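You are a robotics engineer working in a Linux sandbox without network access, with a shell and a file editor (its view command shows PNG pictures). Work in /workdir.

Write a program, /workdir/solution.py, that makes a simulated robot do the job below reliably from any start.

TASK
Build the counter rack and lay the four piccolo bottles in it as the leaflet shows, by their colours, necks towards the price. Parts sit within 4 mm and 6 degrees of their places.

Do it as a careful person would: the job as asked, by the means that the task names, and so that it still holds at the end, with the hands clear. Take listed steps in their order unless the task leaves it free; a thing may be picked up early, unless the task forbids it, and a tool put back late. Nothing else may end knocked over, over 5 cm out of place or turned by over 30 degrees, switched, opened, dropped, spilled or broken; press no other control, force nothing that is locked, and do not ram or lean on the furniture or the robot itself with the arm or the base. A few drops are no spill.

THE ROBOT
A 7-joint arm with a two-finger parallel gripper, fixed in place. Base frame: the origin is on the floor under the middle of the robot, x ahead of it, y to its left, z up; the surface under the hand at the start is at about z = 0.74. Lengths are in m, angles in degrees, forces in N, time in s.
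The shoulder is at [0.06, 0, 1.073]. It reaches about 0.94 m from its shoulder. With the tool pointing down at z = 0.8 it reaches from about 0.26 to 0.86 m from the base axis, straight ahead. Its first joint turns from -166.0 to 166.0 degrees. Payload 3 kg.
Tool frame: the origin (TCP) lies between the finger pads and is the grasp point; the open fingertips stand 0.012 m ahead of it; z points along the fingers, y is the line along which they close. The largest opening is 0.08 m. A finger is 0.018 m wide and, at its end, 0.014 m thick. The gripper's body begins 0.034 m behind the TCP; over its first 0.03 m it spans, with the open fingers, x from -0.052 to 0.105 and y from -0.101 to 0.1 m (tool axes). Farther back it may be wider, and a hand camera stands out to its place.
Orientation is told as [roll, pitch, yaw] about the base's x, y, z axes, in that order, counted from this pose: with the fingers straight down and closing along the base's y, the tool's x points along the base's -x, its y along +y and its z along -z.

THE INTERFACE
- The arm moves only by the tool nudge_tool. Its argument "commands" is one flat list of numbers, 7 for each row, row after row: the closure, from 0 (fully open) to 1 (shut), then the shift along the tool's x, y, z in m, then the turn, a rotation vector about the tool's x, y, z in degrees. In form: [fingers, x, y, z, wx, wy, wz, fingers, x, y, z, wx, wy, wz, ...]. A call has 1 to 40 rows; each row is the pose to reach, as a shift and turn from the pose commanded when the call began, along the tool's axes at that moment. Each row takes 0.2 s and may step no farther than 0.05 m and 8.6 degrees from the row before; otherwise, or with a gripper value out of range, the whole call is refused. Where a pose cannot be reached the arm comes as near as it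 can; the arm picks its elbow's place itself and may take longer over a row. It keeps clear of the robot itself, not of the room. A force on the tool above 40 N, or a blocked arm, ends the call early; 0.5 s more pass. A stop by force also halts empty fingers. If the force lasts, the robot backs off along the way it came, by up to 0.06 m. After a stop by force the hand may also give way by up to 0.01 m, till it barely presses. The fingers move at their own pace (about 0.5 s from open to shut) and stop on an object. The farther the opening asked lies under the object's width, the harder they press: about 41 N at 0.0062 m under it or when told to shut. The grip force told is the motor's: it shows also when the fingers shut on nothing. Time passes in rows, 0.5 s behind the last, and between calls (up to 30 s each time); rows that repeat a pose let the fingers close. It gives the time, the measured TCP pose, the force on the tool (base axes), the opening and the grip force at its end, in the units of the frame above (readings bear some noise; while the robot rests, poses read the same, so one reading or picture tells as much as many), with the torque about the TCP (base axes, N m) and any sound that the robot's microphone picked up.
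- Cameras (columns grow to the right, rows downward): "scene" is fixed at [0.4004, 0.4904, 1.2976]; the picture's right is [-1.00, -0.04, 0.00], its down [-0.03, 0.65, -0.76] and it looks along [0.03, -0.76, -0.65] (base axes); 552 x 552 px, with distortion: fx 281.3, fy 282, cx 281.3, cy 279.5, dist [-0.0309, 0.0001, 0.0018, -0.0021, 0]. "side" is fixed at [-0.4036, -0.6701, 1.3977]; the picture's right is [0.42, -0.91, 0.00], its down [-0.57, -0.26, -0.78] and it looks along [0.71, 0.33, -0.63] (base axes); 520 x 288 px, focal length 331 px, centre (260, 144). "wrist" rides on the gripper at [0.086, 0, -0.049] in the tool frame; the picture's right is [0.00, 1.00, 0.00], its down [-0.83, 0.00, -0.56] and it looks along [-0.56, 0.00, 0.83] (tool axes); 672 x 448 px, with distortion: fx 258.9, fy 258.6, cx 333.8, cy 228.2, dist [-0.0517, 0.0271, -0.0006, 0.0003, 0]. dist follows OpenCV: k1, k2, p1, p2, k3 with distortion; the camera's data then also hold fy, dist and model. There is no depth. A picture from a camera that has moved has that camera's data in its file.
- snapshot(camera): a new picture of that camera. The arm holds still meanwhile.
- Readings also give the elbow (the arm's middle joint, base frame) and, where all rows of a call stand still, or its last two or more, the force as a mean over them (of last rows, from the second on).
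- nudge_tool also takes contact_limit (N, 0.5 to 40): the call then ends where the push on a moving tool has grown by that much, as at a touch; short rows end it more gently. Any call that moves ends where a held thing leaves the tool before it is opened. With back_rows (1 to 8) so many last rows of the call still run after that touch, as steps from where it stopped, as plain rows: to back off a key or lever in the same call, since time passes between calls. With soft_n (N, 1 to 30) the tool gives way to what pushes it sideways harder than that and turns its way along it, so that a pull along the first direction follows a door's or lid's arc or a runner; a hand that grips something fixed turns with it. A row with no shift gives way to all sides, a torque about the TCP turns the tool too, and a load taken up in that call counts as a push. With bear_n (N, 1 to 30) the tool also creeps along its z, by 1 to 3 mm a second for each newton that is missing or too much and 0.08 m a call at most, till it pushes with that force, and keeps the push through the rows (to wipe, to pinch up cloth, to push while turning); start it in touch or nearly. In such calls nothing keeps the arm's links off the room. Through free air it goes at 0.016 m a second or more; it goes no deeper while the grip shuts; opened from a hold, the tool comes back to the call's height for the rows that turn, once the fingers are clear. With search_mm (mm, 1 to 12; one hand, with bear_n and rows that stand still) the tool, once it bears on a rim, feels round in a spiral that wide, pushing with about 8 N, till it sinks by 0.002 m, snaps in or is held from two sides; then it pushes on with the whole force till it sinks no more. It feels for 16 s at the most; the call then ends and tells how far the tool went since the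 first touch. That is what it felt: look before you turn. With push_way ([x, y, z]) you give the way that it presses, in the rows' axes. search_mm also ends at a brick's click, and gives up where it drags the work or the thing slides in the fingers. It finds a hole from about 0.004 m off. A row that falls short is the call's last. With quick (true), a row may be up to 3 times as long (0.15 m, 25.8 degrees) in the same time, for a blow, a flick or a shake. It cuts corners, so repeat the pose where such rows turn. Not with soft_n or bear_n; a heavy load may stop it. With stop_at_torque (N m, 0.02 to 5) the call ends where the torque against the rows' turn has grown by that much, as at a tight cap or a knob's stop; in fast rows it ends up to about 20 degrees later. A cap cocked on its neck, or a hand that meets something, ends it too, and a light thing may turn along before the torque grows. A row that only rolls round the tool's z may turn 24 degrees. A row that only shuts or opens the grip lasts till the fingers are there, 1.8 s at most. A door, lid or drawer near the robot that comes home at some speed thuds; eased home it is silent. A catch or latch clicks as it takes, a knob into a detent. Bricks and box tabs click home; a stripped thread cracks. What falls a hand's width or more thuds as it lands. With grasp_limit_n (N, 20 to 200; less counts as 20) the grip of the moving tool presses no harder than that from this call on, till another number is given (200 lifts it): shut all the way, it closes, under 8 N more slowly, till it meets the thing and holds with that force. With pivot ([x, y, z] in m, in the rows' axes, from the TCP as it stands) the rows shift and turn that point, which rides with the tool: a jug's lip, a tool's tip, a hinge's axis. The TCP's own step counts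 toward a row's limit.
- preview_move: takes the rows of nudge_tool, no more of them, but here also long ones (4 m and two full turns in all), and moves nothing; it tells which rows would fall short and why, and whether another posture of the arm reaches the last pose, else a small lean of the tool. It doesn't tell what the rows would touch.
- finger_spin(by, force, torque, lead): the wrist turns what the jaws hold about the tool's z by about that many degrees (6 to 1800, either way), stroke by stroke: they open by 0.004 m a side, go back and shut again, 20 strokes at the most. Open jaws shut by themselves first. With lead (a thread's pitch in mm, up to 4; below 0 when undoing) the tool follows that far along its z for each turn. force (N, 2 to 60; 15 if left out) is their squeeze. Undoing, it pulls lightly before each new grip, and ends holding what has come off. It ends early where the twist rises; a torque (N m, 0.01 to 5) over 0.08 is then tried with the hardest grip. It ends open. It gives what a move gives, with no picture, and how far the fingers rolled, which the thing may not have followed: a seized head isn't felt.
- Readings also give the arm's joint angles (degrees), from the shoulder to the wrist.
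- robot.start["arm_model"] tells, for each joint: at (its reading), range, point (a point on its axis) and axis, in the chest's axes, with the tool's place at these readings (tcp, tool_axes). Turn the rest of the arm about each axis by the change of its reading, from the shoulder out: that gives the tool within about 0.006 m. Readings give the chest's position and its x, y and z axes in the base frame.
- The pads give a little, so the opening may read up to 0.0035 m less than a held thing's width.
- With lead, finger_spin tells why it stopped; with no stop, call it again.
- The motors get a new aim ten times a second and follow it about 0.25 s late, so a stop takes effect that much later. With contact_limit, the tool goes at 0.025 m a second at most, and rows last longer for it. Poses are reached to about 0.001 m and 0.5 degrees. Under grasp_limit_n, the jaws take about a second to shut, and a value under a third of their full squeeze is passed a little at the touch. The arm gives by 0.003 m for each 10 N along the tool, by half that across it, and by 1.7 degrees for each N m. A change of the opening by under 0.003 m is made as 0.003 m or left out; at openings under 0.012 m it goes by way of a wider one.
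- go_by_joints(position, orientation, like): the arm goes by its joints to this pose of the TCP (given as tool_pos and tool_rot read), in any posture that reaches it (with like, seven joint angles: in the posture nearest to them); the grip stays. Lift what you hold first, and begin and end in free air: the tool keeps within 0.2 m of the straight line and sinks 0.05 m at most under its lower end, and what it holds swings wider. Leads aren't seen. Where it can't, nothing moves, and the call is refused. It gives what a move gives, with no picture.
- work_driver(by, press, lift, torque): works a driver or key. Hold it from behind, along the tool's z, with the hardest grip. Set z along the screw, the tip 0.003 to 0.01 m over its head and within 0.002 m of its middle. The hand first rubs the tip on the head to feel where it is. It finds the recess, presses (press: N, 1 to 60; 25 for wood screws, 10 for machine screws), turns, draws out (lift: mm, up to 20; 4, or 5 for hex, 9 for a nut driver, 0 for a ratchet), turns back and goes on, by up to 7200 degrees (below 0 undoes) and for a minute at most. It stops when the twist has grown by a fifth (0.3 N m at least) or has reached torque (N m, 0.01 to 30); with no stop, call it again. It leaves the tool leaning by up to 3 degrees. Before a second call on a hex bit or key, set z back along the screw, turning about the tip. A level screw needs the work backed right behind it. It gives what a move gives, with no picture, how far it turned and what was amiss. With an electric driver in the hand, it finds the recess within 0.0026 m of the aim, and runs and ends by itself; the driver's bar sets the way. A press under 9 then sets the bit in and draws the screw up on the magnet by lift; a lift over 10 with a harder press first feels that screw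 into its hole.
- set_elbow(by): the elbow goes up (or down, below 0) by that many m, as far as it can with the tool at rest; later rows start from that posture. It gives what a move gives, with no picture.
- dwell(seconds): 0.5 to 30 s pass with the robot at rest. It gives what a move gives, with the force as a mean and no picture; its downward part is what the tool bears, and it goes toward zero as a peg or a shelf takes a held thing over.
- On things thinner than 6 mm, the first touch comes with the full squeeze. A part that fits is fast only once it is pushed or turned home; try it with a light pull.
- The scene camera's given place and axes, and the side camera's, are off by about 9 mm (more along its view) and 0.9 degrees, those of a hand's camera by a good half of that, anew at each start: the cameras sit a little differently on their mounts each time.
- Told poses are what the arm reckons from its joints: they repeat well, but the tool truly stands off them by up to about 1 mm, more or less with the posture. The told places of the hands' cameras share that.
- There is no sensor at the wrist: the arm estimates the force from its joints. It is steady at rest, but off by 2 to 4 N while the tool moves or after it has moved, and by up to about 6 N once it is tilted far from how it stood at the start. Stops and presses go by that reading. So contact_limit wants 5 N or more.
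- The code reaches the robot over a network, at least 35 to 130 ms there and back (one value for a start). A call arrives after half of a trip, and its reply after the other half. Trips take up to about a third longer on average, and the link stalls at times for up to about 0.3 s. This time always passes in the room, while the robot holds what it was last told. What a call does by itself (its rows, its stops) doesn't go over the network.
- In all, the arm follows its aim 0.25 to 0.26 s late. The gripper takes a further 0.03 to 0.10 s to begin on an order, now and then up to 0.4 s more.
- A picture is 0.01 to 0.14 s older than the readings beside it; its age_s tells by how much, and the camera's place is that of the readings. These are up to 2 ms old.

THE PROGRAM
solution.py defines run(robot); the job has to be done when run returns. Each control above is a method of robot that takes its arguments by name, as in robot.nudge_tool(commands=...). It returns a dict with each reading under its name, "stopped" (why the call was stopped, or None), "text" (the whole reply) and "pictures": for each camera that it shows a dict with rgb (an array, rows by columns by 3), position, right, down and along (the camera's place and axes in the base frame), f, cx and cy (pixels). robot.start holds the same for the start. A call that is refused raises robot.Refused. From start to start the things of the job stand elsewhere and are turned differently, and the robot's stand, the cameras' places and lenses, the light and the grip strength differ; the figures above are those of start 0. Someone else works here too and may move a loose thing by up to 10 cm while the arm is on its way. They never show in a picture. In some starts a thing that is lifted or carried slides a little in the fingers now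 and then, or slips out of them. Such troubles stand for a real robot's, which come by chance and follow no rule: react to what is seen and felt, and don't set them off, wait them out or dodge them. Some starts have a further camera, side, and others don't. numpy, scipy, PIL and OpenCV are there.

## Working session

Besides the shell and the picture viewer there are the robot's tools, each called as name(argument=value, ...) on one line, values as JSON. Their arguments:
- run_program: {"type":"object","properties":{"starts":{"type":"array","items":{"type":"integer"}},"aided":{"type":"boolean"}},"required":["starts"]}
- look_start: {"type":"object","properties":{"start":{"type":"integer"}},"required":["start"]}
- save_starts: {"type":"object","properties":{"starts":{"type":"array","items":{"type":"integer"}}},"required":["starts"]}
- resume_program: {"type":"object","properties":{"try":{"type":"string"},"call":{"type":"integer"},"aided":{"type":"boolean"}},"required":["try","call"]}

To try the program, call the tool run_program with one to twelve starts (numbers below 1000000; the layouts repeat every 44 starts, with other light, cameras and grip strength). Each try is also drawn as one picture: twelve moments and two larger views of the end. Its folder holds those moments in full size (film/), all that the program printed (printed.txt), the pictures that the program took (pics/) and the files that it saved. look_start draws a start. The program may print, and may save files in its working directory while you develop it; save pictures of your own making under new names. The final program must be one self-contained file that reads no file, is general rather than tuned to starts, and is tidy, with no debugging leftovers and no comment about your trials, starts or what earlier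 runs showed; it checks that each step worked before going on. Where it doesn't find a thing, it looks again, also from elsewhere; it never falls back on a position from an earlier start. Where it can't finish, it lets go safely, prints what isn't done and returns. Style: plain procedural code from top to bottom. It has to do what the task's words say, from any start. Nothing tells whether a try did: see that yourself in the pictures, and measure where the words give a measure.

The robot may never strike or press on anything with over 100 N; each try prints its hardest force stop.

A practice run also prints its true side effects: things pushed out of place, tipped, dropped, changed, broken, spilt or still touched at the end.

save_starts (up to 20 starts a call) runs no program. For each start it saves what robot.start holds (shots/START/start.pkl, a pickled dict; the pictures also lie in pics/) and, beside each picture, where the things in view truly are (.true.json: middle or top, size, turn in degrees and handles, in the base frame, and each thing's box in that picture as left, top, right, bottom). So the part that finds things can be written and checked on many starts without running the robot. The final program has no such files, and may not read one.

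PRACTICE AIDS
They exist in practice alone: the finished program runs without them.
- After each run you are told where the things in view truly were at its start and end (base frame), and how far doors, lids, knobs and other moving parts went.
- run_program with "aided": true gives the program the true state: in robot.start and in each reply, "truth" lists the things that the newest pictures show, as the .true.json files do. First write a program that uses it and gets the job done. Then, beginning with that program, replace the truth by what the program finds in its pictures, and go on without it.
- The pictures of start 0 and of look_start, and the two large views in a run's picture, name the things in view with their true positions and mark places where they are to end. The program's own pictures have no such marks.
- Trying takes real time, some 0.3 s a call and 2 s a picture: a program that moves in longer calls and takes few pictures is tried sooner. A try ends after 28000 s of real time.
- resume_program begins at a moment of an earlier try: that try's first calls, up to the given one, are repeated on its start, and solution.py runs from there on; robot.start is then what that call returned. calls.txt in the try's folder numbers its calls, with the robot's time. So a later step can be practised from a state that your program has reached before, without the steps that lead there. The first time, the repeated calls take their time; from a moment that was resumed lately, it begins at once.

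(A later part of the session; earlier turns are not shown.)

```bash
cd /workdir && cat src/d_world.py
```

```text
# ---------------------------------------------------------------- where things are

# The leaflet's steps in their order, in the plinth's frame: its price is on the side towards -y.
STEPS = [
    ("green bottle", make_pose((-0.04, 0.004, 0.056), roll=90)),
    ("pink bottle", make_pose((0.04, 0.004, 0.056), roll=90)),
    *[("post", make_pose((x, y, 0.067))) for y in (0.057, -0.057) for x in (-0.1, 0.1)],
    ("low rail", make_pose((0, 0.057, 0.096))),
    ("tall rail", make_pose((0, -0.057, 0.096))),
    ("pink bottle", make_pose((-0.04, 0.004, 0.136), roll=90)),
    ("green bottle", make_pose((0.04, 0.004, 0.136), roll=90)),
]
# For each step, the later steps whose parts lie on top of its part.
COVERED_BY = [(6, 7), (6, 7), (6,), (6,), (7,), (7,), (8, 9), (8, 9), (), ()]

# How a part may lie, as (height over the table, roll, turn after which it looks the same); first as it is laid out.
RESTS = {
    "bottle": [(0.031, 90, 360), (0.06, 90, 360), (0.14, 90, 360)],
    "post": [(0.06, 0, 5), (0.016, 90, 180), (0.04, 90, 180), (0.085, 90, 180)],
    "rail": [(0.006, 0, 180), (0.018, 92, 360), (0.037, 180, 180), (0.096, 0, 180)],
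}
# The share of a part's outline that a picture bears out when it is in plain view.
CLEAR_MATCH = {"bottle": 0.46, "post": 0.57, "rail": 0.59, "rack": 0.55}
# How far a pose may be off before a fit, along and about x, y and z.
ROUGH = (0.006, 0.006, 0.006, 3, 3, 3)
FINE = (0.003, 0.003, 0.002, 1, 1, 2)


def family(kind):
    return kind.split()[-1]


def merit(found):
    """Above 0 where a fit is borne out as well as that of a part in plain view."""
    return found.support - CLEAR_MATCH[family(found.kind)]


def misfit(kind, pose, other):
    """The distance and the angle between two poses of a part, leaving out turns that do not change it."""
    angles = [angle_between(pose[:3, 2], other[:3, 2])]
    if kind == "post":
        angles = [min(angles[0], 180 - angles[0])]
    if family(kind) == "rail":
        angles.append(90 - abs(90 - angle_between(pose[:3, 0], other[:3, 0])))
    return np.linalg.norm(pose[:3, 3] - other[:3, 3]), max(angles)


def agrees(kind, pose, other, distance, angle):
    return np.all(np.less(misfit(kind, pose, other), (distance, angle)))


def rack_parts():
    """The parts that belong to the rack by now, its two fixed rails included."""
    fixed = [("low rail", make_pose((0, 0.057, 0.016))), ("tall rail", make_pose((0, -0.057, 0.016)))]
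    return [SimpleNamespace(kind=kind, pose=state.rack.pose @ pose) for kind, pose in fixed + list(state.placed.values())]


def update_rack_model():
    MODELS["rack"] = model(*PLINTH, *[moved(MODELS[kind].solid, pose) for kind, pose in state.placed.values()])


def screens_for(part=None):
    """The faces of everything known that may hide a part."""
    held = [SimpleNamespace(kind=state.held.kind, pose=state.hand @ state.held.pose)] if state.held else []
    return faces_of([thing for thing in [state.rack] + state.loose + held if thing and thing is not part])


def look_down_on(point, distance=0.42):
    """A picture from above; the hand stays within easy reach for it."""
    bearing = heading(point)
    target = level(bearing) * np.clip(np.hypot(*point[:2]), 0.4, 0.66) + UP * TABLE
    travel(viewpoint(target, distance, bearing, 20))
    return look()


def in_plain_view(view, part):
    """Whether most of a part lies inside the picture and is not hidden by the rack."""
    points = points_of([part])[::8]
    if in_picture(view, project(view, points)).mean() < 0.8:
        return False
    return part.kind == "rack" or hidden(camera(view)[:3, 3], points, *faces_of([state.rack])).mean() < 0.4


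def colours_of(view, part):
    """How much of each colour the picture shows at a part's probe points."""
    return read_maps(view, apply(part.pose, MODELS[part.kind].probes)).mean(1)


def shows_colour(view, part):
    return not MODELS[part.kind].colour or colours_of(view, part)[MODELS[part.kind].colour] > 0.55


def shows_other_colour(view, part):
    if family(part.kind) != "bottle":
        return False
    colours = colours_of(view, part)
    return colours[[GREEN, PINK]].max() > colours[MODELS[part.kind].colour] + 0.15


def sightings(view, kind, rest, count):
    """Fits of a part at its likeliest places in a picture."""
    height, roll, turn = rest
    found = []
    poses = (pose for _, pose in candidates(view, kind, make_pose(UP * (TABLE + height), roll), range(0, turn, 5)))
    for pose in islice((pose for pose in poses if in_plain_view(view, SimpleNamespace(kind=kind, pose=pose))), count):
        seen = fit([view], kind, pose, ROUGH)
        if seen.extent > 28 and in_plain_view(view, seen) and shows_colour(view, seen):
            found.append(seen)
    return found


def darkest_poses(place, views):
    """Poses of a post near a place, however it leans, in which it would cover dark pixels in all the pictures."""
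    ends = np.array([[place, place]])
    for spread in 0.022, 0.009, 0.005, 0.003:
        ends = np.resize(ends, (len(SCATTER), 2, 3)) + spread * SCATTER.reshape(-1, 2, 3)
        middles, axes = ends.mean(1), unit(ends[:, 1] - ends[:, 0])
        probes = middles[:, None] + axes[:, None] * np.linspace(-0.04, 0.04, 11)[:, None]
        darkness = np.min([read_maps(view, probes)[DARK] for view in views], 0).mean(1)
        ends = probes[np.argsort(-darkness)[:20]][:, [0, -1]]
    return [make_pose((a + b) / 2, 0, angle_between(UP, b - a), heading(b - a)) for a, b in ends[::4]]


def triangulate(found, view, views):
    """Fits a sighting to all pictures that show it, trying other depths and slopes; gives it if they bear it out."""
    eye, length = view.told[:3, 3], found.pose[:3, 0 if family(found.kind) == "rail" else 2]
    others = [other for other in views if np.linalg.norm(other.told[:3, 3] - eye) > 0.07 and in_plain_view(other, found)]
    others.sort(key=lambda other: abs(np.linalg.norm(other.told[:3, 3] - eye) - 0.25))
    if merit(found) < -0.2 or not others or np.hypot(*found.pose[:2, 3]) > REACH:
        return []
    sight, starts = unit(found.pose[:3, 3] - eye), []
    for depth, slope in product((0, -0.012, 0.012, -0.025, 0.025), (0, -10, 10, -20, 20)):
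        turn = found.pose[:3, :3].T @ unit(np.cross(sight, length)) * slope
        starts.append(stepped(shifted(found.pose, sight * depth), np.r_[0, 0, 0, turn]))
    if found.kind == "post":
        starts = starts[:15] + darkest_poses(found.pose[:3, 3], [view] + others[:3])
    found = best_fit([view, others[0]], found.kind, starts, ROUGH)
    found = best_fit([view] + others[:2], found.kind, [found.pose], ROUGH)
    found.stray = True
    return [found] if merit(found) > -0.105 and points_of([found])[:, 2].min() > TABLE - 0.006 else []


def find_rack(spots):
    """Looks for the rack over one spot after another, and tells whether it was found."""
    for spot in spots:
        view = look_down_on(spot)
        seen = sightings(view, "rack", (0, 0, 360), 4)
        seen += [fit([view], "rack", found.pose @ make_pose(yaw=180), ROUGH) for found in seen]
        if seen and max(map(merit, seen)) > -0.05:
            state.rack = max(seen, key=merit)
            return True
    return False


def fit_plinth(view, pose):
    """Fits the plinth in a picture of a camera that may still be a centimetre or two off its told place."""
    found = best_fit([view], "rack", [pose], FINE)
    starts = [shifted(pose, (x, y, 0)) for x, y in product((0, -0.014, 0.014), repeat=2)]
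    return found if merit(found) > 0.05 else max(found, best_fit([view], "rack", starts, ROUGH), key=merit)


def calibrate_on_rack():
    """Looks at the plinth from several sides to learn its place, which way it faces, and how the camera is mounted."""
    middle, views = state.rack.pose[:3, 3] + 0.03 * UP, []
    for aside, turn, pitch in (0.12, 0, 18), (-0.12, 0, 12), (0, -70, 5), (0, 110, 20):
        travel(viewpoint(middle + aside * level(azimuth(middle) + 90), 0.27, azimuth(middle) + turn, pitch))
        views.append(look())
    ways = [[fit_plinth(view, state.rack.pose @ make_pose(yaw=turn)) for view in views] for turn in (0, 180)]
    fits = max(ways, key=lambda way: sum(map(merit, way)))
    for _ in range(3):
        good = [(view, found) for view, found in zip(views, fits) if merit(found) > -0.1]
        if len(good) < 2:
            return False
        state.rack.pose = calibrate(*zip(*good))
        fits = [fit_plinth(view, state.rack.pose) for view in views]
    return len(good) == len(views) and np.mean(list(map(merit, fits))) > 0


def locate_rack(view):
    """The rack's pose as a close picture shows it, or None if it does not stand where it did."""
    found = best_fit([view], "rack", [state.rack.pose], (0.003, 0.003, 0.001, 0.3, 0.3, 1), screens_for(state.rack))
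    if found.extent < 60:
        return state.rack.pose
    if merit(found) < -0.2:
        return None
    state.rack.pose = make_pose([*found.pose[:2, 3], TABLE], yaw=heading(found.pose[:, 0]))
    return found.pose


def find_rack_again():
    return find_rack([apply(make_pose(yaw=turn), state.rack.pose[:3, 3]) for turn in (0, 15, -15)])


def locate(view, part):
    """Fits a known part in a close picture; a bottle is also tried shifted, as its label can pass for its end."""
    shifts = (0, -0.018, 0.018) if family(part.kind) == "bottle" else (0,)
    starts = [part.pose @ make_pose(UP * shift) for shift in shifts]
    return best_fit([view], part.kind, starts, (0.005, 0.005, 0.003, 1.5, 1.5, 3), screens_for(part))


def forget(part):
    state.loose = [other for other in state.loose if other is not part]


def overlaps(a, b, share=0.5):
    gaps = np.linalg.norm(points_of([a])[::16, None] - points_of([b])[::16], axis=2)
    return np.mean(gaps.min(1) < 0.008) > share


def clashes(a, b):
    """Whether two parts cannot both lie where they were seen."""
    if family(a.kind) == family(b.kind) == "bottle":
        cores = [apply(part.pose, np.linspace(-0.08, 0, 9)[:, None] * UP) for part in (a, b)]
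        return np.linalg.norm(cores[0][:, None] - cores[1], axis=2).min() < 0.035
    return overlaps(a, b)


def belief(found):
    doubts = sum(agrees(found.kind, found.pose, other.pose, 0.012, 8) for other in state.refuted)
    return merit(found) + 0.06 * (found.stray - doubts)


def settle(seen):
    """Takes the best sightings that leave each other room as the loose parts; returns the kinds still in doubt."""
    state.loose, missing = [], [kind for number, (kind, _) in enumerate(STEPS) if number not in state.placed]
    for found in sorted(seen, key=belief, reverse=True):
        if found.kind not in missing or belief(found) <= -0.1:
            continue
        if not any(clashes(found, other) for other in state.loose + rack_parts()):
            state.loose.append(found)
            missing.remove(found.kind)
    return set(missing + [found.kind for found in state.loose if belief(found) < 0])


def survey(first=None, aside=0):
    """Looks over the table, round a given point first, till every part that is still to be fitted has been found.

    Parts are first sought as they are laid out, then, from three pictures on, as strays that lie in any other way.
    """
    bearing = heading(state.rack.pose[:3, 3]) + aside
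    usual = min(np.hypot(*state.rack.pose[:2, 3]) + 0.09, 0.6)
    spots = [] if first is None else [apply(make_pose(yaw=turn), first) for turn in (0, 14, -14)]
    spots += [reach * level(bearing + turn) for reach, turn in
              ((usual, 28), (usual, -28), (usual, 0), (0.7, -20), (0.7, 20), (0.5, 50), (0.4, 0), (0.5, -50))]
    views, seen, known, searched = [], [], list(state.loose), set()
    for spot in spots:
        views.append(look_down_on(spot))
        for part in [part for part in known if in_plain_view(views[-1], part)]:
            known = [other for other in known if other is not part]
            seen.append(best_fit(views[-1:], part.kind, [part.pose], FINE))
            seen[-1].stray = part.stray
        for stage, number in np.ndindex(5 if len(views) > 2 else 1, len(views)):
            for kind in settle(seen + known):
                if stage <= len(RESTS[family(kind)]) and (stage, number, kind) not in searched:
                    searched.add((stage, number, kind))
                    rest = RESTS[family(kind)][max(stage - 1, 0)]
                    for found in sightings(views[number], kind, rest, 9 if kind == "post" else 6):
                        if stage == 0:
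                            seen.append(found)
                        elif not any(overlaps(found, other) for other in state.loose if belief(other) > 0):
                            seen += triangulate(found, views[number], views)
        if not settle(seen + known) or len(views) > 4 and len(state.loose) + len(state.placed) == len(STEPS):
            return


def note_board():
    """Works out from the parts, as they are laid out, where the posts' holders stand and the board stretches beside them."""
    row = np.array([[*part.pose[:2, 3], TABLE] for part in state.loose if part.kind == "post"])
    rails = [part for part in state.loose if family(part.kind) == "rail"]
    state.holders = np.concatenate([state.holders] + [HOLDER + place for place in row])
    if len(row) == 4 and rails:
        board = make_pose(row.mean(0), yaw=heading(np.linalg.svd(row - row.mean(0))[2][0]))
        side = np.sign(apply(np.linalg.inv(board), points_of(rails))[:, 1].mean())
        state.lanes = [board @ make_pose((0, side * aside, 0.009)) for aside in np.linspace(0.05, 0.23, 13)]


def check_place(number, views):
    """Notes whether the part of a step sits in its place; one that lies beside its place is noted as loose."""
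    kind, slot = STEPS[number]
    state.placed.pop(number, None)
    update_rack_model()
    state.loose = [part for part in state.loose if not agrees(kind, part.pose, state.rack.pose @ slot, 0.012, 10)]
    beside = []
    for view in views:
        found = locate(view, SimpleNamespace(kind=kind, pose=state.rack.pose @ slot))
        if merit(found) < -0.15 or found.extent < 25 or shows_other_colour(view, found):
            continue
        state.loose.append(found)
        rack = locate_rack(view)
        forget(found)
        if rack is not None and agrees(kind, found.pose, rack @ slot, 0.003, 4):
            state.placed[number] = kind, np.linalg.inv(rack) @ found.pose
            update_rack_model()
            return True
        beside = [found]
    state.loose += beside
    return False


def next_steps():
    """The places that may be filled now: the first open one, or any open socket, the farthest first."""
    numbers = [number for number in range(len(STEPS)) if number not in state.placed]
    if not numbers or STEPS[numbers[0]][0] != "post":
        return numbers[:1]
    return sorted((number for number in numbers if STEPS[number][0] == "post"),
                  key=lambda number: -np.hypot(*(state.rack.pose @ STEPS[number][1])[:2, 3]))


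def inspect_rack():
    """Looks at the rack from two sides and checks every part on it that the hand could still take off."""
    for _ in range(2):
        middle, views = state.rack.pose[:3, 3] + 0.08 * UP, []
        for aside in 0.07, -0.07:
            travel(viewpoint(middle + aside * level(azimuth(middle) + 90), 0.24, azimuth(middle), 12))
            views.append(look())
        if any(locate_rack(view) is not None for view in views):
            uncovered = [number for number in state.placed if not set(COVERED_BY[number]) & set(state.placed)]
            for number in uncovered + next_steps():
                check_place(number, views)
            return True
        if not find_rack_again():
            break
    return False
```

```bash
cd /workdir && ls runs/075_start532 runs/075_start532/pics | head -40; wc -l runs/075_start53[126]/calls.txt; head -30 runs/075_start532/calls.txt | cut -c1-250; cat tmp/off.py; cat tmp/h.py
```

```text
runs/075_start532:
calls.txt
film
film.png
pics
printed.txt
solution.py

runs/075_start532/pics:
000_scene.json
000_scene.png
000_side.json
000_side.png
000_wrist.json
000_wrist.png
003_wrist.json
003_wrist.png
006_wrist.json
006_wrist.png
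008_wrist.json
008_wrist.png
011_wrist.json
011_wrist.png
015_wrist.json
015_wrist.png
019_wrist.json
019_wrist.png
022_wrist.json
022_wrist.png
025_wrist.json
025_wrist.png
029_wrist.json
029_wrist.png
036_wrist.json
036_wrist.png
040_wrist.json
040_wrist.png
044_wrist.json
044_wrist.png
048_wrist.json
  407 runs/075_start531/calls.txt
  453 runs/075_start532/calls.txt
  537 runs/075_start536/calls.txt
 1397 total
1 1.2 s nudge_tool
2 3.4 s nudge_tool
3 3.5 s snapshot
4 8.5 s nudge_tool
5 8.6 s snapshot
6 10.8 s nudge_tool
7 10.9 s snapshot
8 13.7 s nudge_tool
9 13.8 s snapshot
10 18.9 s nudge_tool
11 20.4 s nudge_tool
12 20.5 s snapshot
13 27.1 s nudge_tool
14 30.3 s nudge_tool
15 30.4 s snapshot
16 40.1 s nudge_tool
17 40.2 s snapshot
18 45.4 s nudge_tool
19 45.6 s snapshot
20 51.1 s nudge_tool
21 52.1 s nudge_tool
22 52.2 s snapshot
23 53.9 s nudge_tool
24 56.0 s nudge_tool
25 57.0 s nudge_tool
26 58.7 s nudge_tool
27 61.1 s nudge_tool
28 61.2 s snapshot
29 62.8 s nudge_tool
30 64.4 s nudge_tool
import sys; sys.path.insert(0,'/workdir/tmp')
from h import *
import json
def lp(d,n,opening=.08):
    f=glob.glob(f'{d}/pics/{n:03d}_wrist.png')[0]; pic=json.load(open(f[:-4]+'.json')); pic['rgb']=cv2.imread(f)[:,:,::-1].copy()
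    for k in('position','right','down','along'): pic[k]=np.array(pic[k])
    H=hand_from(pic); state.lens=np.linalg.inv(H)@told_pose(pic); v=make_view(pic,H,opening); v.rgb=pic['rgb']; return v
def setup(d,x,y,yaw,calib,nplaced):
    state.placed={}; state.loose=[]; state.held=None; state.mount=np.zeros(6); update_rack_model()
    state.rack=SimpleNamespace(kind='rack',pose=make_pose((x,y,TABLE),yaw=yaw))
    views=[lp(d,n) for n in calib]
    for _ in range(3):
        fits=[fit_plinth(v,state.rack.pose) for v in views]; state.rack.pose=calibrate(views,fits)
    state.placed={i:STEPS[i] for i in range(nplaced)}; update_rack_model()
import sys,glob,pickle,time,types,os
import numpy as np,cv2
S=types.ModuleType('S')
exec(compile(''.join(open(f).read() for f in sorted(glob.glob('/workdir/src/[a-y]_*.py'))),'S','exec'),S.__dict__)
globals().update({k:v for k,v in S.__dict__.items() if not k.startswith('__')})
def hand_from(pic):
    A=np.array([pic['right'],pic['down'],pic['along']]).T; B=np.array([[0,1,0],[-.8269,0,-.5623],[-.5623,0,.8269]]).T
    H=np.eye(4); H[:3,:3]=Rotation.from_matrix(A@B.T).as_matrix(); H[:3,3]=pic['position']-H[:3,:3]@[.0849,0.0006,-.0492]; return H
def ld(f):
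    r=pickle.load(open(glob.glob(f+'*.pkl' if not f.endswith('.pkl') else f)[0],'rb')); pic=r['pictures']['wrist']; L=r.get('last')
    H=make_pose(L['tool_pos'],*L['tool_rot'])@FINGERS_DOWN if L else hand_from(pic)
    state.lens=r['lens'] if 'lens' in r else np.linalg.inv(H)@told_pose(pic); v=make_view(pic,H,L['grip_width'] if L else .08); v.rgb=pic['rgb']; v.name=f
    v.truth=[t for t in (r.get('truth') or (L or {}).get('truth') or []) if any(k in t['name'] for k in('rack','cradle','piccolo'))]
    return v
def true_things(v):
    out=[]; b=iter(['green','pink','pink','green'])
    for t in v.truth:
        c=np.array(t['centre']); n=t['name']
        if 'plinth' in n: k,p='rack',make_pose(c-[0,0,.027],yaw=t['yaw'])
        elif 'post' in n: k,p='post',make_pose(c)
        elif 'rail' in n: k=n.replace('cradle ',''); p=make_pose(c-[0,0,t['size'][2]/2],yaw=t['yaw'])
        else: k,p=next(b)+' bottle',make_pose(c,pitch=90,yaw=t['yaw']-90)
        out.append(SimpleNamespace(kind=k,pose=p,tilt=t['tilt']))
    return out
def draw(v,things,sc=2,screens=(),im=None):
    if im is None: im=cv2.resize(v.rgb[:,:,::-1],None,fx=sc,fy=sc,interpolation=cv2.INTER_CUBIC)
    for t in things:
        p,n,w=outline(v,t.kind,t.pose,list(screens)+faces_of([o for o in things if o is not t]))
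        for q in project(v,apply(t.pose,p)): cv2.circle(im,tuple(int(x) for x in np.rint(((q+.5)*sc-.5)*8)),5,(255,255,0),-1,cv2.LINE_AA,3)
    return im
np.set_printoptions(suppress=True,linewidth=200,precision=3)
state.mount=np.zeros(6)
```

```bash
cd /workdir && export OMP_NUM_THREADS=1 && cat > tmp/poses.py <<'E'
import sys; sys.path.insert(0,'/workdir/tmp')
from off import *
d=sys.argv[1]; a,b=int(sys.argv[2]),int(sys.argv[3])
calls={int(l.split()[0]):l.split()[1] for l in open(d+'/calls.txt')}
for f in sorted(glob.glob(d+'/pics/*_wrist.json')):
    n=int(os.path.basename(f)[:3])
    if a<=n<=b:
        pic=json.load(open(f))
        for k in('position','right','down','along'): pic[k]=np.array(pic[k])
        H=hand_from(pic); print(n,calls.get(n),np.round(H[:3,3]*1000,1),np.round(tool_angles(H),1))
E
python tmp/poses.py runs/075_start532 130 260
```

```text
133 197.4 [627.3 306.3 816.2] [ 0.3  0.  13.8]
136 201.8 [627.6 305.8 850.6] [ 0.3  0.  13.8]
141 207.4 [444.  338.5 925.7] [ 0.2 -0.3 55.5]
145 213.6 [444.7 339.  845.3] [ 0.3 -0.1 55.5]
154 224.9 [445.1 339.  900. ] [ 0.2  0.7 55.5]
159 232.8 [716.4 232.6 895.7] [ 0.2 -0.2 19.5]
165 239.5 [720.1 228.5 817.8] [ 0.2 -0.2 19.5]
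169 245.3 [719.8 228.6 852.6] [ 0.2 -0.1 19.5]
173 251.1 [295.1 513.7 945.3] [ 0.   0.3 70.3]
177 255.5 [295.2 512.1 867.6] [ 0.4 -0.6 70.6]
186 264.3 [295.2 512.8 918. ] [-0.   0.1 70.2]
191 268.9 [675.5 268.1 892.4] [-0.1  0.4 38.8]
197 274.4 [673.8 267.4 816.5] [-0.3  0.1 38.8]
201 278.7 [674.  267.  851.9] [-0.3  0.1 38.8]
205 282.3 [256.8 406.1 927. ] [-0.3 -0.2 70.2]
209 286.1 [257.6 406.8 846.6] [ 0.   0.  70.3]
212 293.2 [256.6 404.9 876.5] [ 0.   0.  70.2]
217 301.2 [262.  418.  889.8] [ 0.1 -1.5 70.2]
221 306.4 [261.  416.1 913.4] [ 0.1 -3.9 70.1]
225 312.5 [263.6 413.2 929.9] [ 0.7 -5.6 70.1]
230 346.1 [260.4 402.1 930.9] [ 0.5  4.8 70.2]
234 353.0 [265.2 406.7 931.5] [ 1.  16.4 70.4]
238 358.6 [267.2 408.2 937.8] [ 1.4 16.6 70.5]
242 363.5 [268.4 407.2 968.6] [ 1.  16.4 70.4]
257 397.0 [ 653.4  256.9 1084.2] [-0.1 20.3 21.5]
259 401.6 [ 569.8  405.2 1084.3] [-0.1 20.2 35.5]
```

```bash
cd /workdir && export OMP_NUM_THREADS=1 && python tmp/poses.py runs/075_start536 130 260; echo; python tmp/poses.py runs/075_start531 40 140
```

```text
134 212.5 [672.2 241.8 816.4] [0.1 0.2 6.5]
137 215.6 [672.4 241.7 851.6] [0.1 0.2 6.5]
141 221.8 [424.4 316.3 927.3] [ 0.2  0.1 24.4]
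144 224.8 [423.5 317.2 846.5] [ 0.2  0.2 24.9]
153 232.4 [426.7 317.4 897.6] [ 0.5  1.3 24.5]
157 235.7 [750.5 153.3 894.9] [ 0.3  1.7 12.3]
162 242.2 [752.3 151.9 817.1] [-0.2  0.3 12.3]
165 244.2 [752.3 152.3 851.4] [ 0.1  0.  12.3]
169 251.0 [238.1 449.4 927.1] [-0.2 -0.  84.3]
174 256.3 [238.6 450.  848.4] [ 0.8  0.1 84.6]
178 263.6 [238.9 451.8 870.6] [ 0.2 -0.2 84.6]
181 266.9 [239.2 454.9 870.5] [ 0.4  8.5 85. ]
186 275.2 [238.9 454.3 879.6] [-0.2  5.7 84.4]
190 279.7 [237.  443.2 877.9] [ -0.7 -13.8  84.7]
194 292.5 [237.7 443.3 873.1] [ -0.3 -14.1  85.1]
198 296.5 [236.7 430.  879.7] [ -1.  -34.8  85.1]
202 300.6 [230.8 417.4 872.7] [ -1.2 -14.6  85.4]
206 329.1 [231.8 418.4 880.2] [ -1.2 -23.8  85.1]
222 349.5 [ 687.2  142.5 1083.3] [ 0.  20.1 11.6]
224 350.8 [ 632.9  304.2 1083.8] [-0.  20.1 25.8]
227 355.0 [562.4 243.2 892.1] [ 0.1 -0.  40.6]
233 365.9 [ 602.4  259.4 1083.2] [-0.2 19.9 23.4]
235 378.6 [ 520.3  398.4 1083.3] [-0.3 20.3 37.3]
237 380.1 [ 647.   106.3 1084. ] [ 0.2 20.1  9.5]
241 386.6 [713.1 197.3 890.1] [-0.4  0.5 31.6]
247 395.9 [712.4 196.3 815.6] [-0.4  0.5 31.6]
251 398.9 [713.2 196.2 851.1] [-0.4  0.5 31.6]
255 403.0 [237.3 450.6 926.2] [-0.3  0.1 84. ]
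258 410.3 [238.3 450.  846.7] [ 0.2  0.4 84.4]

42 84.9 [362.6 700.2 810. ] [ -0.3   0.6 129.6]
48 93.7 [561.1 432.4 840.9] [ -0.5   0.9 -56.9]
53 104.0 [561.5 431.  817. ] [ -0.7   0.3 -56.3]
60 114.0 [562.1 431.3 868.6] [ -0.2   0.7 -56.5]
67 125.0 [312.7 660.3 845.6] [  8.1   0.6 129.5]
74 132.3 [304.6 653.8 774.7] [  8.   -0.  129.5]
78 139.7 [304.3 653.2 809. ] [  8.3   0.2 129.5]
84 150.9 [494.5 388.1 864.5] [  8.1  -1.1 -56.6]
89 157.9 [493.5 387.8 817.3] [  8.5  -0.  -56.9]
98 168.6 [485.3 380.8 869. ] [  8.6  -0.  -56.8]
103 174.6 [704.5 337.5 892.9] [ 0.7 -0.6 12.5]
110 184.4 [706.1 339.5 815.7] [ 0.  -0.4 12.6]
113 190.7 [706.5 339.3 850.8] [ 0.3 -0.2 12.6]
118 195.5 [567.8 527.9 899.2] [-0.  -0.9 63.7]
121 198.7 [568.1 527.8 847.3] [ 0.1 -0.6 63.2]
129 208.4 [567.9 527.8 898.4] [ 0.   0.2 63.7]
134 215.5 [747.2 297.4 890.7] [-0.5 -0.4  8.2]
138 220.3 [748.1 296.4 815.2] [-0.3  0.   8.2]
```

```bash
cd /workdir && export OMP_NUM_THREADS=1 && sed -n 200,246p runs/075_start532/calls.txt | tr '\n' ';'; echo; sed -n 165,210p runs/075_start536/calls.txt | tr '\n' ';'; python - <<'E'
import cv2,numpy as np
def m(run,ns,out):
    ims=[]
    for n in ns:
        im=cv2.imread(f'runs/{run}/pics/{n:03d}_wrist.png'); cv2.putText(im,str(n),(10,30),0,1,(0,0,255),2); ims.append(im)
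    cv2.imwrite(out,np.vstack([np.hstack(ims[i:i+3]) for i in range(0,len(ims),3)]))
m('075_start532',[201,205,209,212,217,221],'tmp/a.png')
m('075_start536',[165,169,174,178,181,186],'tmp/b.png')
E
```

```text
200 278.6 s nudge_tool;201 278.7 s snapshot;202 280.2 s nudge_tool;203 281.2 s nudge_tool;204 282.2 s nudge_tool;205 282.3 s snapshot;206 284.0 s nudge_tool;207 285.0 s nudge_tool;208 286.0 s nudge_tool;209 286.1 s snapshot;210 288.8 s nudge_tool;211 291.8 s nudge_tool;212 293.2 s nudge_tool;213 294.2 s nudge_tool;214 295.2 s nudge_tool;215 298.2 s nudge_tool;216 299.6 s nudge_tool;217 301.2 s nudge_tool;218 302.6 s nudge_tool;219 303.8 s nudge_tool;220 305.0 s nudge_tool;221 306.4 s nudge_tool;222 306.6 s snapshot;223 309.1 s nudge_tool;224 309.2 s snapshot;225 312.5 s nudge_tool;226 312.6 s snapshot;227 334.9 s nudge_tool;228 344.4 s nudge_tool;229 344.7 s snapshot;230 346.1 s nudge_tool;231 348.3 s nudge_tool;232 349.3 s nudge_tool;233 350.3 s nudge_tool;234 353.0 s nudge_tool;235 354.2 s nudge_tool;236 355.8 s nudge_tool;237 357.2 s nudge_tool;238 358.6 s nudge_tool;239 359.8 s nudge_tool;240 361.4 s nudge_tool;241 363.4 s nudge_tool;242 363.5 s snapshot;243 368.0 s nudge_tool;244 377.4 s nudge_tool;245 377.5 s snapshot;246 379.2 s nudge_tool;
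165 244.2 s snapshot;166 247.2 s nudge_tool;167 248.3 s nudge_tool;168 248.3 s snapshot;169 251.0 s nudge_tool;170 252.0 s nudge_tool;171 252.9 s nudge_tool;172 253.0 s snapshot;173 255.3 s nudge_tool;174 256.3 s nudge_tool;175 257.3 s nudge_tool;176 257.4 s snapshot;177 259.8 s nudge_tool;178 263.6 s nudge_tool;179 265.0 s nudge_tool;180 265.9 s nudge_tool;181 266.9 s nudge_tool;182 269.9 s nudge_tool;183 271.3 s nudge_tool;184 272.8 s nudge_tool;185 274.2 s nudge_tool;186 275.2 s nudge_tool;187 276.3 s nudge_tool;188 277.9 s nudge_tool;189 279.6 s nudge_tool;190 279.7 s snapshot;191 282.1 s nudge_tool;192 282.2 s snapshot;193 285.4 s nudge_tool;194 292.5 s nudge_tool;195 292.6 s snapshot;196 293.8 s nudge_tool;197 294.9 s nudge_tool;198 296.5 s nudge_tool;199 298.1 s nudge_tool;200 298.2 s snapshot;201 300.6 s nudge_tool;202 300.6 s snapshot;203 303.5 s nudge_tool;204 303.6 s snapshot;205 321.9 s nudge_tool;206 329.1 s nudge_tool;207 329.2 s snapshot;208 330.6 s nudge_tool;209 332.8 s nudge_tool;210 333.7 s nudge_tool;
```

View /workdir/tmp/a.png

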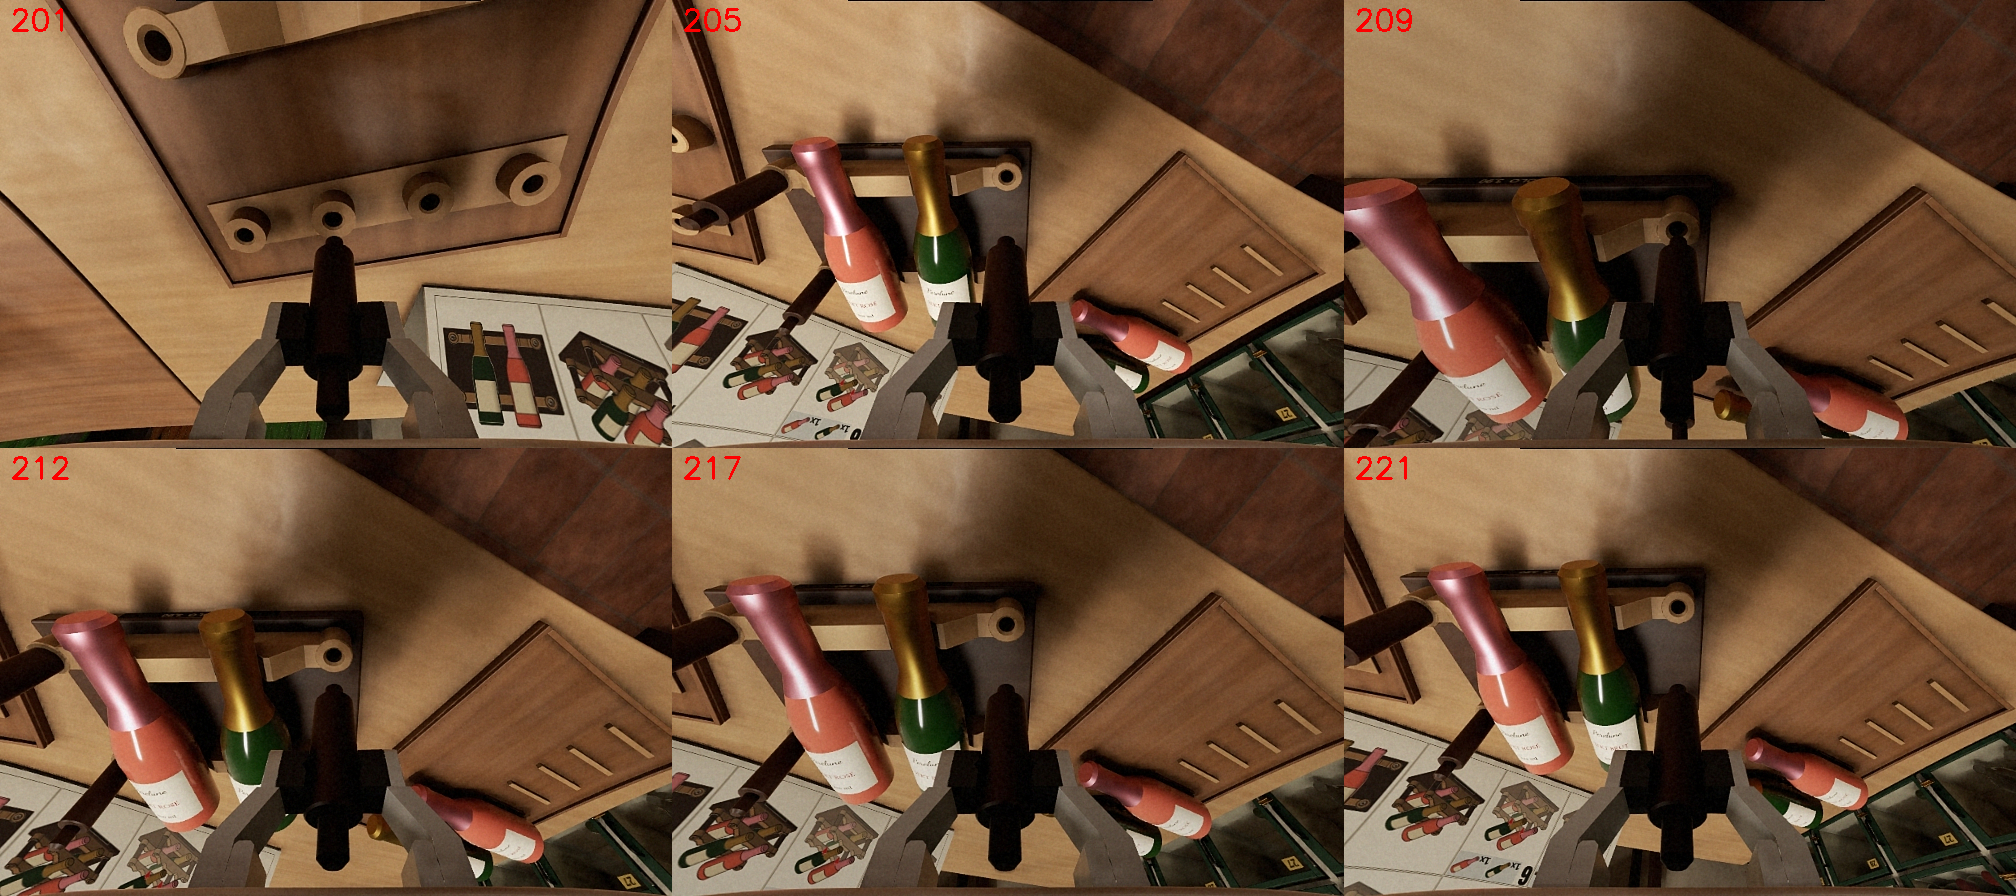

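View /workdir/tmp/b.png

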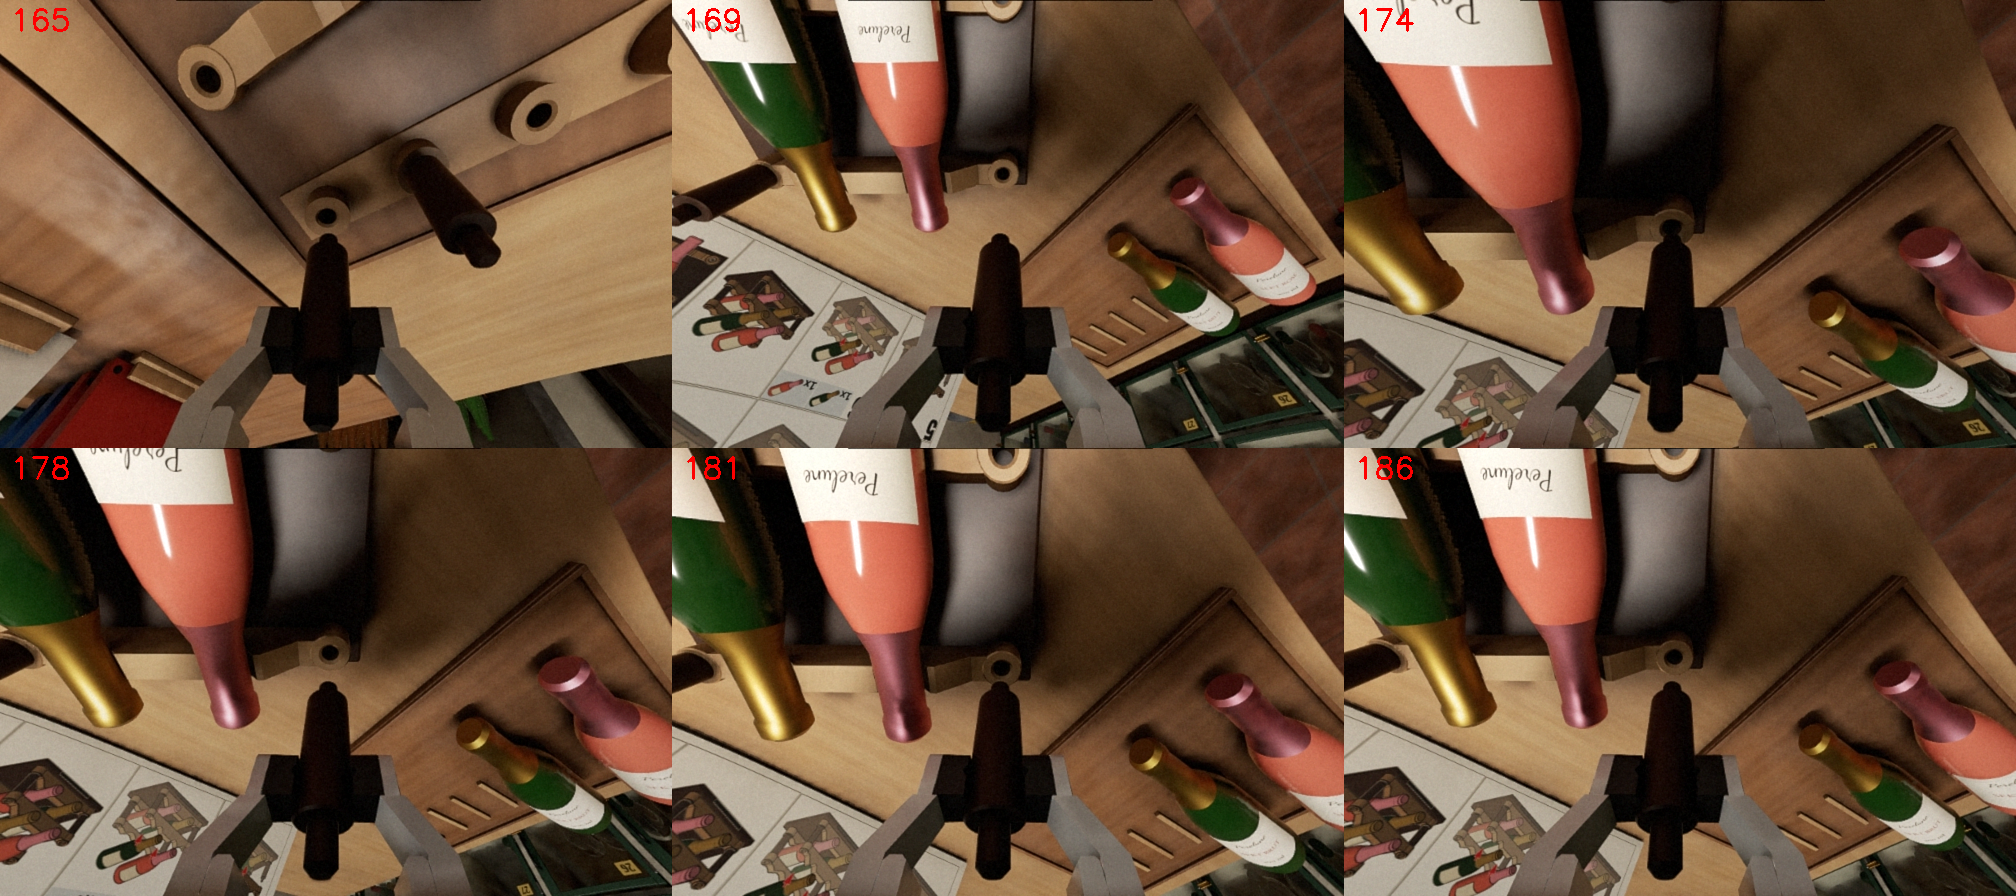

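```bash
cd /workdir && export OMP_NUM_THREADS=1 && python tmp/poses.py runs/075_start536 0 30; python tmp/poses.py runs/075_start532 0 30; python tmp/poses.py runs/075_start531 0 30; python tmp/poses.py runs/075_start531 140 400; cat src/e_plan.py | sed -n 1,110p
```

```text
0 None [ 157.8  408.7 1083.8] [-0.1  0.   0. ]
2 2.2 [ 419.   419.  1083.9] [ 0.1 20.  45. ]
5 9.6 [258.1 482.6 966.3] [-0.3 18.3 54.4]
7 12.4 [441.5 327.4 968.4] [ 0.2 12.  54.4]
10 19.1 [325.5 379.2 969.9] [ -0.2   4.9 -15.3]
14 32.0 [282.2 394.9 964.3] [  0.1  19.9 164.5]
18 49.9 [ 142.9  624.3 1084.2] [ 0.1 20.1 77.1]
21 53.7 [ 596.4  230.7 1085.4] [-0.3 20.2 21. ]
25 58.3 [150.  722.6 847.9] [  0.2  -0.7 137. ]
0 None [ 420.5  314.2 1031.2] [-0.   0.1  0. ]
3 3.5 [ 417.8  417.2 1084.7] [ 0.3 20.1 45.1]
6 10.8 [296.6 529.9 960. ] [ 0.  18.2 53.9]
8 13.7 [479.4 372.8 964.2] [ 0.  11.8 54.3]
11 20.4 [367.  428.  964.5] [ -0.3   5.1 -15.9]
15 30.4 [323.8 436.9 959.5] [  0.2  19.6 164.2]
19 45.6 [ 140.1  623.6 1082.4] [-0.  20.1 77.1]
22 52.2 [ 598.8  233.6 1086. ] [ 0.1 20.  21.3]
25 57.0 [ 416.6  484.7 1083.9] [ 0.  20.4 49.5]
29 62.8 [107.1 652.  847.2] [  0.4   0.6 126.6]
0 None [ 472.1    1.7 1063.9] [ 0.   0.1 -0.1]
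3 2.7 [ 591.7   -0.5 1083.6] [ 0.1 20.1  0.1]
6 13.2 [ 420.   419.2 1083.7] [-0.1 20.3 45. ]
8 15.5 [471.4 544.7 966.2] [ 0.2 17.7 42.9]
11 18.6 [617.6 354.4 969.2] [ 0.1 12.  42.9]
13 25.2 [517.3 428.1 969.9] [ -0.2   5.1 -27.4]
17 37.7 [474.8 452.3 963.9] [ -0.1  19.9 153.1]
21 53.5 [ 245.4  594.8 1083.9] [-0.  20.1 67.4]
24 59.7 [ 628.8  128.  1083.4] [ 0.1 19.8 11.3]
27 64.7 [ 494.8  409.1 1083.1] [ 0.2 20.3 39.8]
142 227.2 [747.9 295.8 849.7] [-0.3  0.   8.2]
146 230.5 [630.2 433.6 926.8] [ 0.2 -0.2 48.6]
150 236.3 [630.8 434.  846.1] [-0.3 -0.3 48.1]
159 248.2 [631.6 435.3 896.7] [-0.3  0.5 48.5]
164 256.1 [784.8 254.7 892.5] [-0.4 -1.1  4.3]
171 265.0 [788.2 252.9 815.5] [-0.1 -0.6  4.3]
174 268.3 [788.  253.  849.8] [-0.5 -0.4  4.3]
178 274.6 [400.5 418.8 927.2] [ 0.3 -1.2 63.7]
183 279.1 [402.  419.7 845.8] [ 0.2 -0.4 63.4]
191 290.5 [401.8 418.7 897.1] [ 0.3 -0.4 63.4]
196 298.5 [825.8 207.4 893.6] [-0.5 -0.8 30. ]
200 304.6 [829.3 208.1 816.7] [-0.1 -0.4 30. ]
204 310.8 [829.6 208.2 851.5] [-0.1 -0.4 30. ]
208 313.6 [463.1 323.6 928.4] [-0.4 -1.1 48. ]
212 319.2 [463.4 322.9 845.7] [-0.3 -1.5 48. ]
223 335.2 [463.6 323.7 901.2] [-0.2 -1.2 49. ]
228 341.8 [704.8 215.4 838. ] [ -1.1   0.4 -46.7]
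232 346.5 [702.9 213.8 765.4] [ -0.4  -0.1 -46.7]
235 350.2 [703.  214.3 800.1] [ -0.4  -0.1 -46.7]
238 352.7 [548.7 380.8 897.6] [ 0.3  0.1 33.3]
242 359.4 [546.6 380.3 873.1] [-0.4  0.3 33.2]
250 372.1 [546.4 380.8 924.6] [-0.1 -0.1 33.2]
255 378.4 [637.8 153.7 843.8] [ -0.9  -0.1 -46.8]
261 388.7 [637.6 152.4 770. ] [  0.1   1.1 -46.7]
264 392.6 [637.8 151.9 804.6] [ -0.4   0.9 -46.8]
267 396.5 [485.3 475.6 903. ] [ 0.2 -0.2 33. ]
272 402.1 [486.3 476.4 877.6] [-0.7  0.7 33.1]
280 411.6 [485.4 477.  928.1] [-0.5  0.8 33.2]
285 415.6 [190.6 558.5 848.5] [  0.1   0.3 129.5]
291 424.0 [190.4 560.  774.3] [  0.    0.7 129.4]
294 426.9 [190.5 560.  809.1] [  0.1   0.7 129.4]
299 431.8 [562.2 431.  920.5] [ -0.1   0.8 -56.9]
303 437.5 [563.2 431.  898.5] [ -0.1   1.5 -56.9]
309 450.1 [563.  430.  922.7] [  0.1   2.5 -57. ]
313 456.0 [563.3 432.  896.8] [ -0.4   3.9 -56.9]
320 475.2 [563.1 429.3 923.2] [ -0.2   4.1 -57.2]
324 482.3 [562.8 430.8 897.7] [ -0.2   4.7 -57.6]
332 494.9 [562.7 430.6 922.8] [ -0.    4.8 -57.2]
336 502.3 [562.9 429.9 897.1] [ -0.3   6.6 -57.1]
358 546.3 [ 196.9  608.5 1083.1] [-0.2 20.2 71.9]
361 550.4 [182.8 552.1 844. ] [ -8.    0.4 129.4]
367 558.7 [189.1 560.2 774.2] [ -7.9   0.4 129.8]
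370 561.8 [189.5 559.9 809. ] [ -7.9   0.4 129.8]
379 585.8 [491.5 498.3 989.3] [ 0.1 12.1 42.7]
382 590.4 [587.6 395.4 989.7] [-0.1 11.9 42.9]
385 593.9 [ 558.   425.  1083.2] [-0.1 19.9 37.4]
387 600.5 [ 439.3  548.9 1083.2] [ 0.4 20.2 51.6]
390 603.8 [170.1 526.8 849.4] [  0.1  -3.1 141.1]
397 611.7 [168.6 530.6 776.4] [  0.   -2.9 141.1]
400 616.9 [168.4 530.5 811. ] [ -0.   -2.8 141.1]


# ---------------------------------------------------------------- choosing a grasp

WIDTH = {"bottle": 0.052, "post": 0.02, "rail": 0.018}
# How much wider than the part the fingers open: as a rule, and where room is short.
SLACK = {"bottle": (0.009, 0.005), "post": (0.016, 0.008), "rail": (0.018, 0.009)}


def squared(part):
    """A part's pose; a round one is turned about its axis till its x is level."""
    if family(part.kind) == "rail":
        return part.pose
    axis, pose = part.pose[:3, 2], part.pose.copy()
    across = unit(np.cross(UP if abs(axis[2]) < 0.98 else level(azimuth(pose[:3, 3])), axis))
    pose[:3, :2] = np.c_[across, np.cross(axis, across)]
    return pose


def grip_on_round(along, spin, side, lean):
    """The hand across a round part: how far along its axis and round it, which way round, and leaning how much."""
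    return make_pose(UP * along, yaw=spin) @ make_pose(roll=90) @ make_pose(yaw=side) @ make_pose(pitch=lean)


def grips(part):
    """The ways to hold a part for seating it, as (cost, pose of the hand in the part's frame, width between the pads)."""
    width = WIDTH[family(part.kind)]
    if family(part.kind) == "rail":
        height = 0.017 if part.kind == "low rail" else 0.023
        return [(abs(along) * 40, tool_pose((along, 0, height), side, lean), width)
                for along, side, lean in product((0, -0.01, 0.01, -0.066, 0.066), (0, 180), (0, -15, 15))]
    if part.kind == "post":
        leans = (-90, -80, -70, -55, -45, -40, -32, -24, 24, 32, 40, 45, 55, 70, 80, 90)
        heights = (0.017, 0.009, 0.025, 0.03) if part.stray else (0.017,)
        return [(abs(height - 0.017) * 200, grip_on_round(-height * np.sign(lean * side), spin, side, lean), width)
                for height, spin, side, lean in product(heights, range(0, 360, 15), (-90, 90), leans)]
    # With the neck towards the camera, a bottle's place along its axis shows best.
    ways = product((-0.02, -0.035, -0.008, -0.05), range(-24, 25, 8), (-90, 90), (0, -8, 8), (0, 0.006))
    return [(abs(along + 0.02) * 100 + shallow * 600 + 3 * (side < 0),
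             backed(grip_on_round(along, spin, side, lean), shallow), width) for along, spin, side, lean, shallow in ways]


def pinches():
    """Grips that need little room beside a lying post: across one end, or down on both pins and shut on its shoulders."""
    across = [(1, grip_on_round(along, spin, side, 0), 0.02 if abs(along) < 0.03 else 0.01)
              for along, spin, side in product((-0.041, -0.024, 0.024, 0.041), (0, -15, 15), (-90, 90))]
    return across + [(abs(aside) * 200, grip_on_round(0, spin, side, 0) @ make_pose((aside, 0, -0.0145)), 0.06)
                     for aside, spin, side in product((0, -0.004, 0.004), range(-48, 49, 12), (0, 180))]


def likenesses(kind):
    """The turns that leave a part as it is, as (cost, turn); a bottle's label is best kept up."""
    if family(kind) == "rail":
        return [(0, make_pose(yaw=turn)) for turn in (0, 180)]
    if kind == "post":
        return [(0, make_pose(roll=flip, yaw=spin)) for flip in (0, 180) for spin in range(0, 360, 15)]
    return [(abs(spin) / 4, make_pose(yaw=spin)) for spin in range(-24, 25, 8)]


def effort(hand, opening, points, floor, brush=0.001):
    """How awkward a pose of the hand is; infinite where it is out of reach or more than brushes the points."""
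    place, lean = hand[:3, 3], angle_between(hand[:3, 2], -UP)
    outwards = -hand[:3, 2] @ level(azimuth(place))
    if lean > 70 or outwards > 0.45 or stretch(hand) > 0.713 or apply(hand, hand_corners(opening))[:, 2].min() < floor:
        return np.inf
    room = clearance(hand, opening, points)
    twist = wrap(tool_angles(hand)[2] - azimuth(place) - 47) + 47
    cost = lean / 10 + abs(twist - 10) / 90 + max(abs(twist - 47) - 155, 0) / 10
    cost += max(stretch(hand) - 0.695, 0) * 150 + max(0.225 - min(stretch(hand), stretch(backed(hand, 0.075))), 0) * 300
    return cost + max(0.008 - room, 0) * 400 + max(-room, 0) * 3000 if room > -brush else np.inf


def cheapest_first(options):
    return sorted((option for option in options if option.cost < np.inf), key=lambda option: option.cost)


def points_near(place, but=None):
    points = np.r_[points_of([thing for thing in [state.rack] + state.loose if thing is not but]), state.holders]
    return points[np.linalg.norm(points - place, axis=1) < 0.22][::3]


def seatings(number, in_hand, points=None):
    """The ways to seat a held part, cheapest first, as (cost, the part's pose in the plinth's frame)."""
    kind, slot = STEPS[number]
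    points = points_near((state.rack.pose @ slot)[:3, 3]) if points is None else points
    opening, options = WIDTH[family(kind)] + SLACK[family(kind)][0], []
    for cost, turn in likenesses(kind):
        hand = state.rack.pose @ slot @ turn @ np.linalg.inv(in_hand)
        options.append((cost + effort(hand, opening, points, TABLE + 0.03), slot @ turn))
    return sorted((option for option in options if option[0] < np.inf), key=lambda option: option[0])


def overhang(hand, part):
    """How far the hand reaches beyond a stray part behind the rack, where the leaflet may stand, leaning back."""
    frame = make_pose(state.rack.pose[:3, 3], yaw=heading(state.rack.pose[:3, 3]))
    out, aside, up = apply(np.linalg.inv(frame) @ hand, hand_corners(0.03)).T
    free = max(apply(np.linalg.inv(frame), part.pose[:3, 3])[0] + 0.015, 0.15)
    return np.max((out - 0.36 * up - free) * (abs(aside) < 0.35), initial=0) * part.stray


def grasps(part, ways, brush):
    """Those of the grips that can take a part where it lies, cheapest first.

    Every grasp that failed there makes the next one ask for more room and prefer another way.
    """
    pose, points = squared(part), points_near(part.pose[:3, 3], part)
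    floor = min(points_of([part])[:, 2].min(), TABLE + 0.016) + 0.002
    failed = [hand for hand in state.failed if np.linalg.norm(hand[:3, 3] - pose[:3, 3]) < 0.045]
    options = []
    for cost, grip, width in ways:
```

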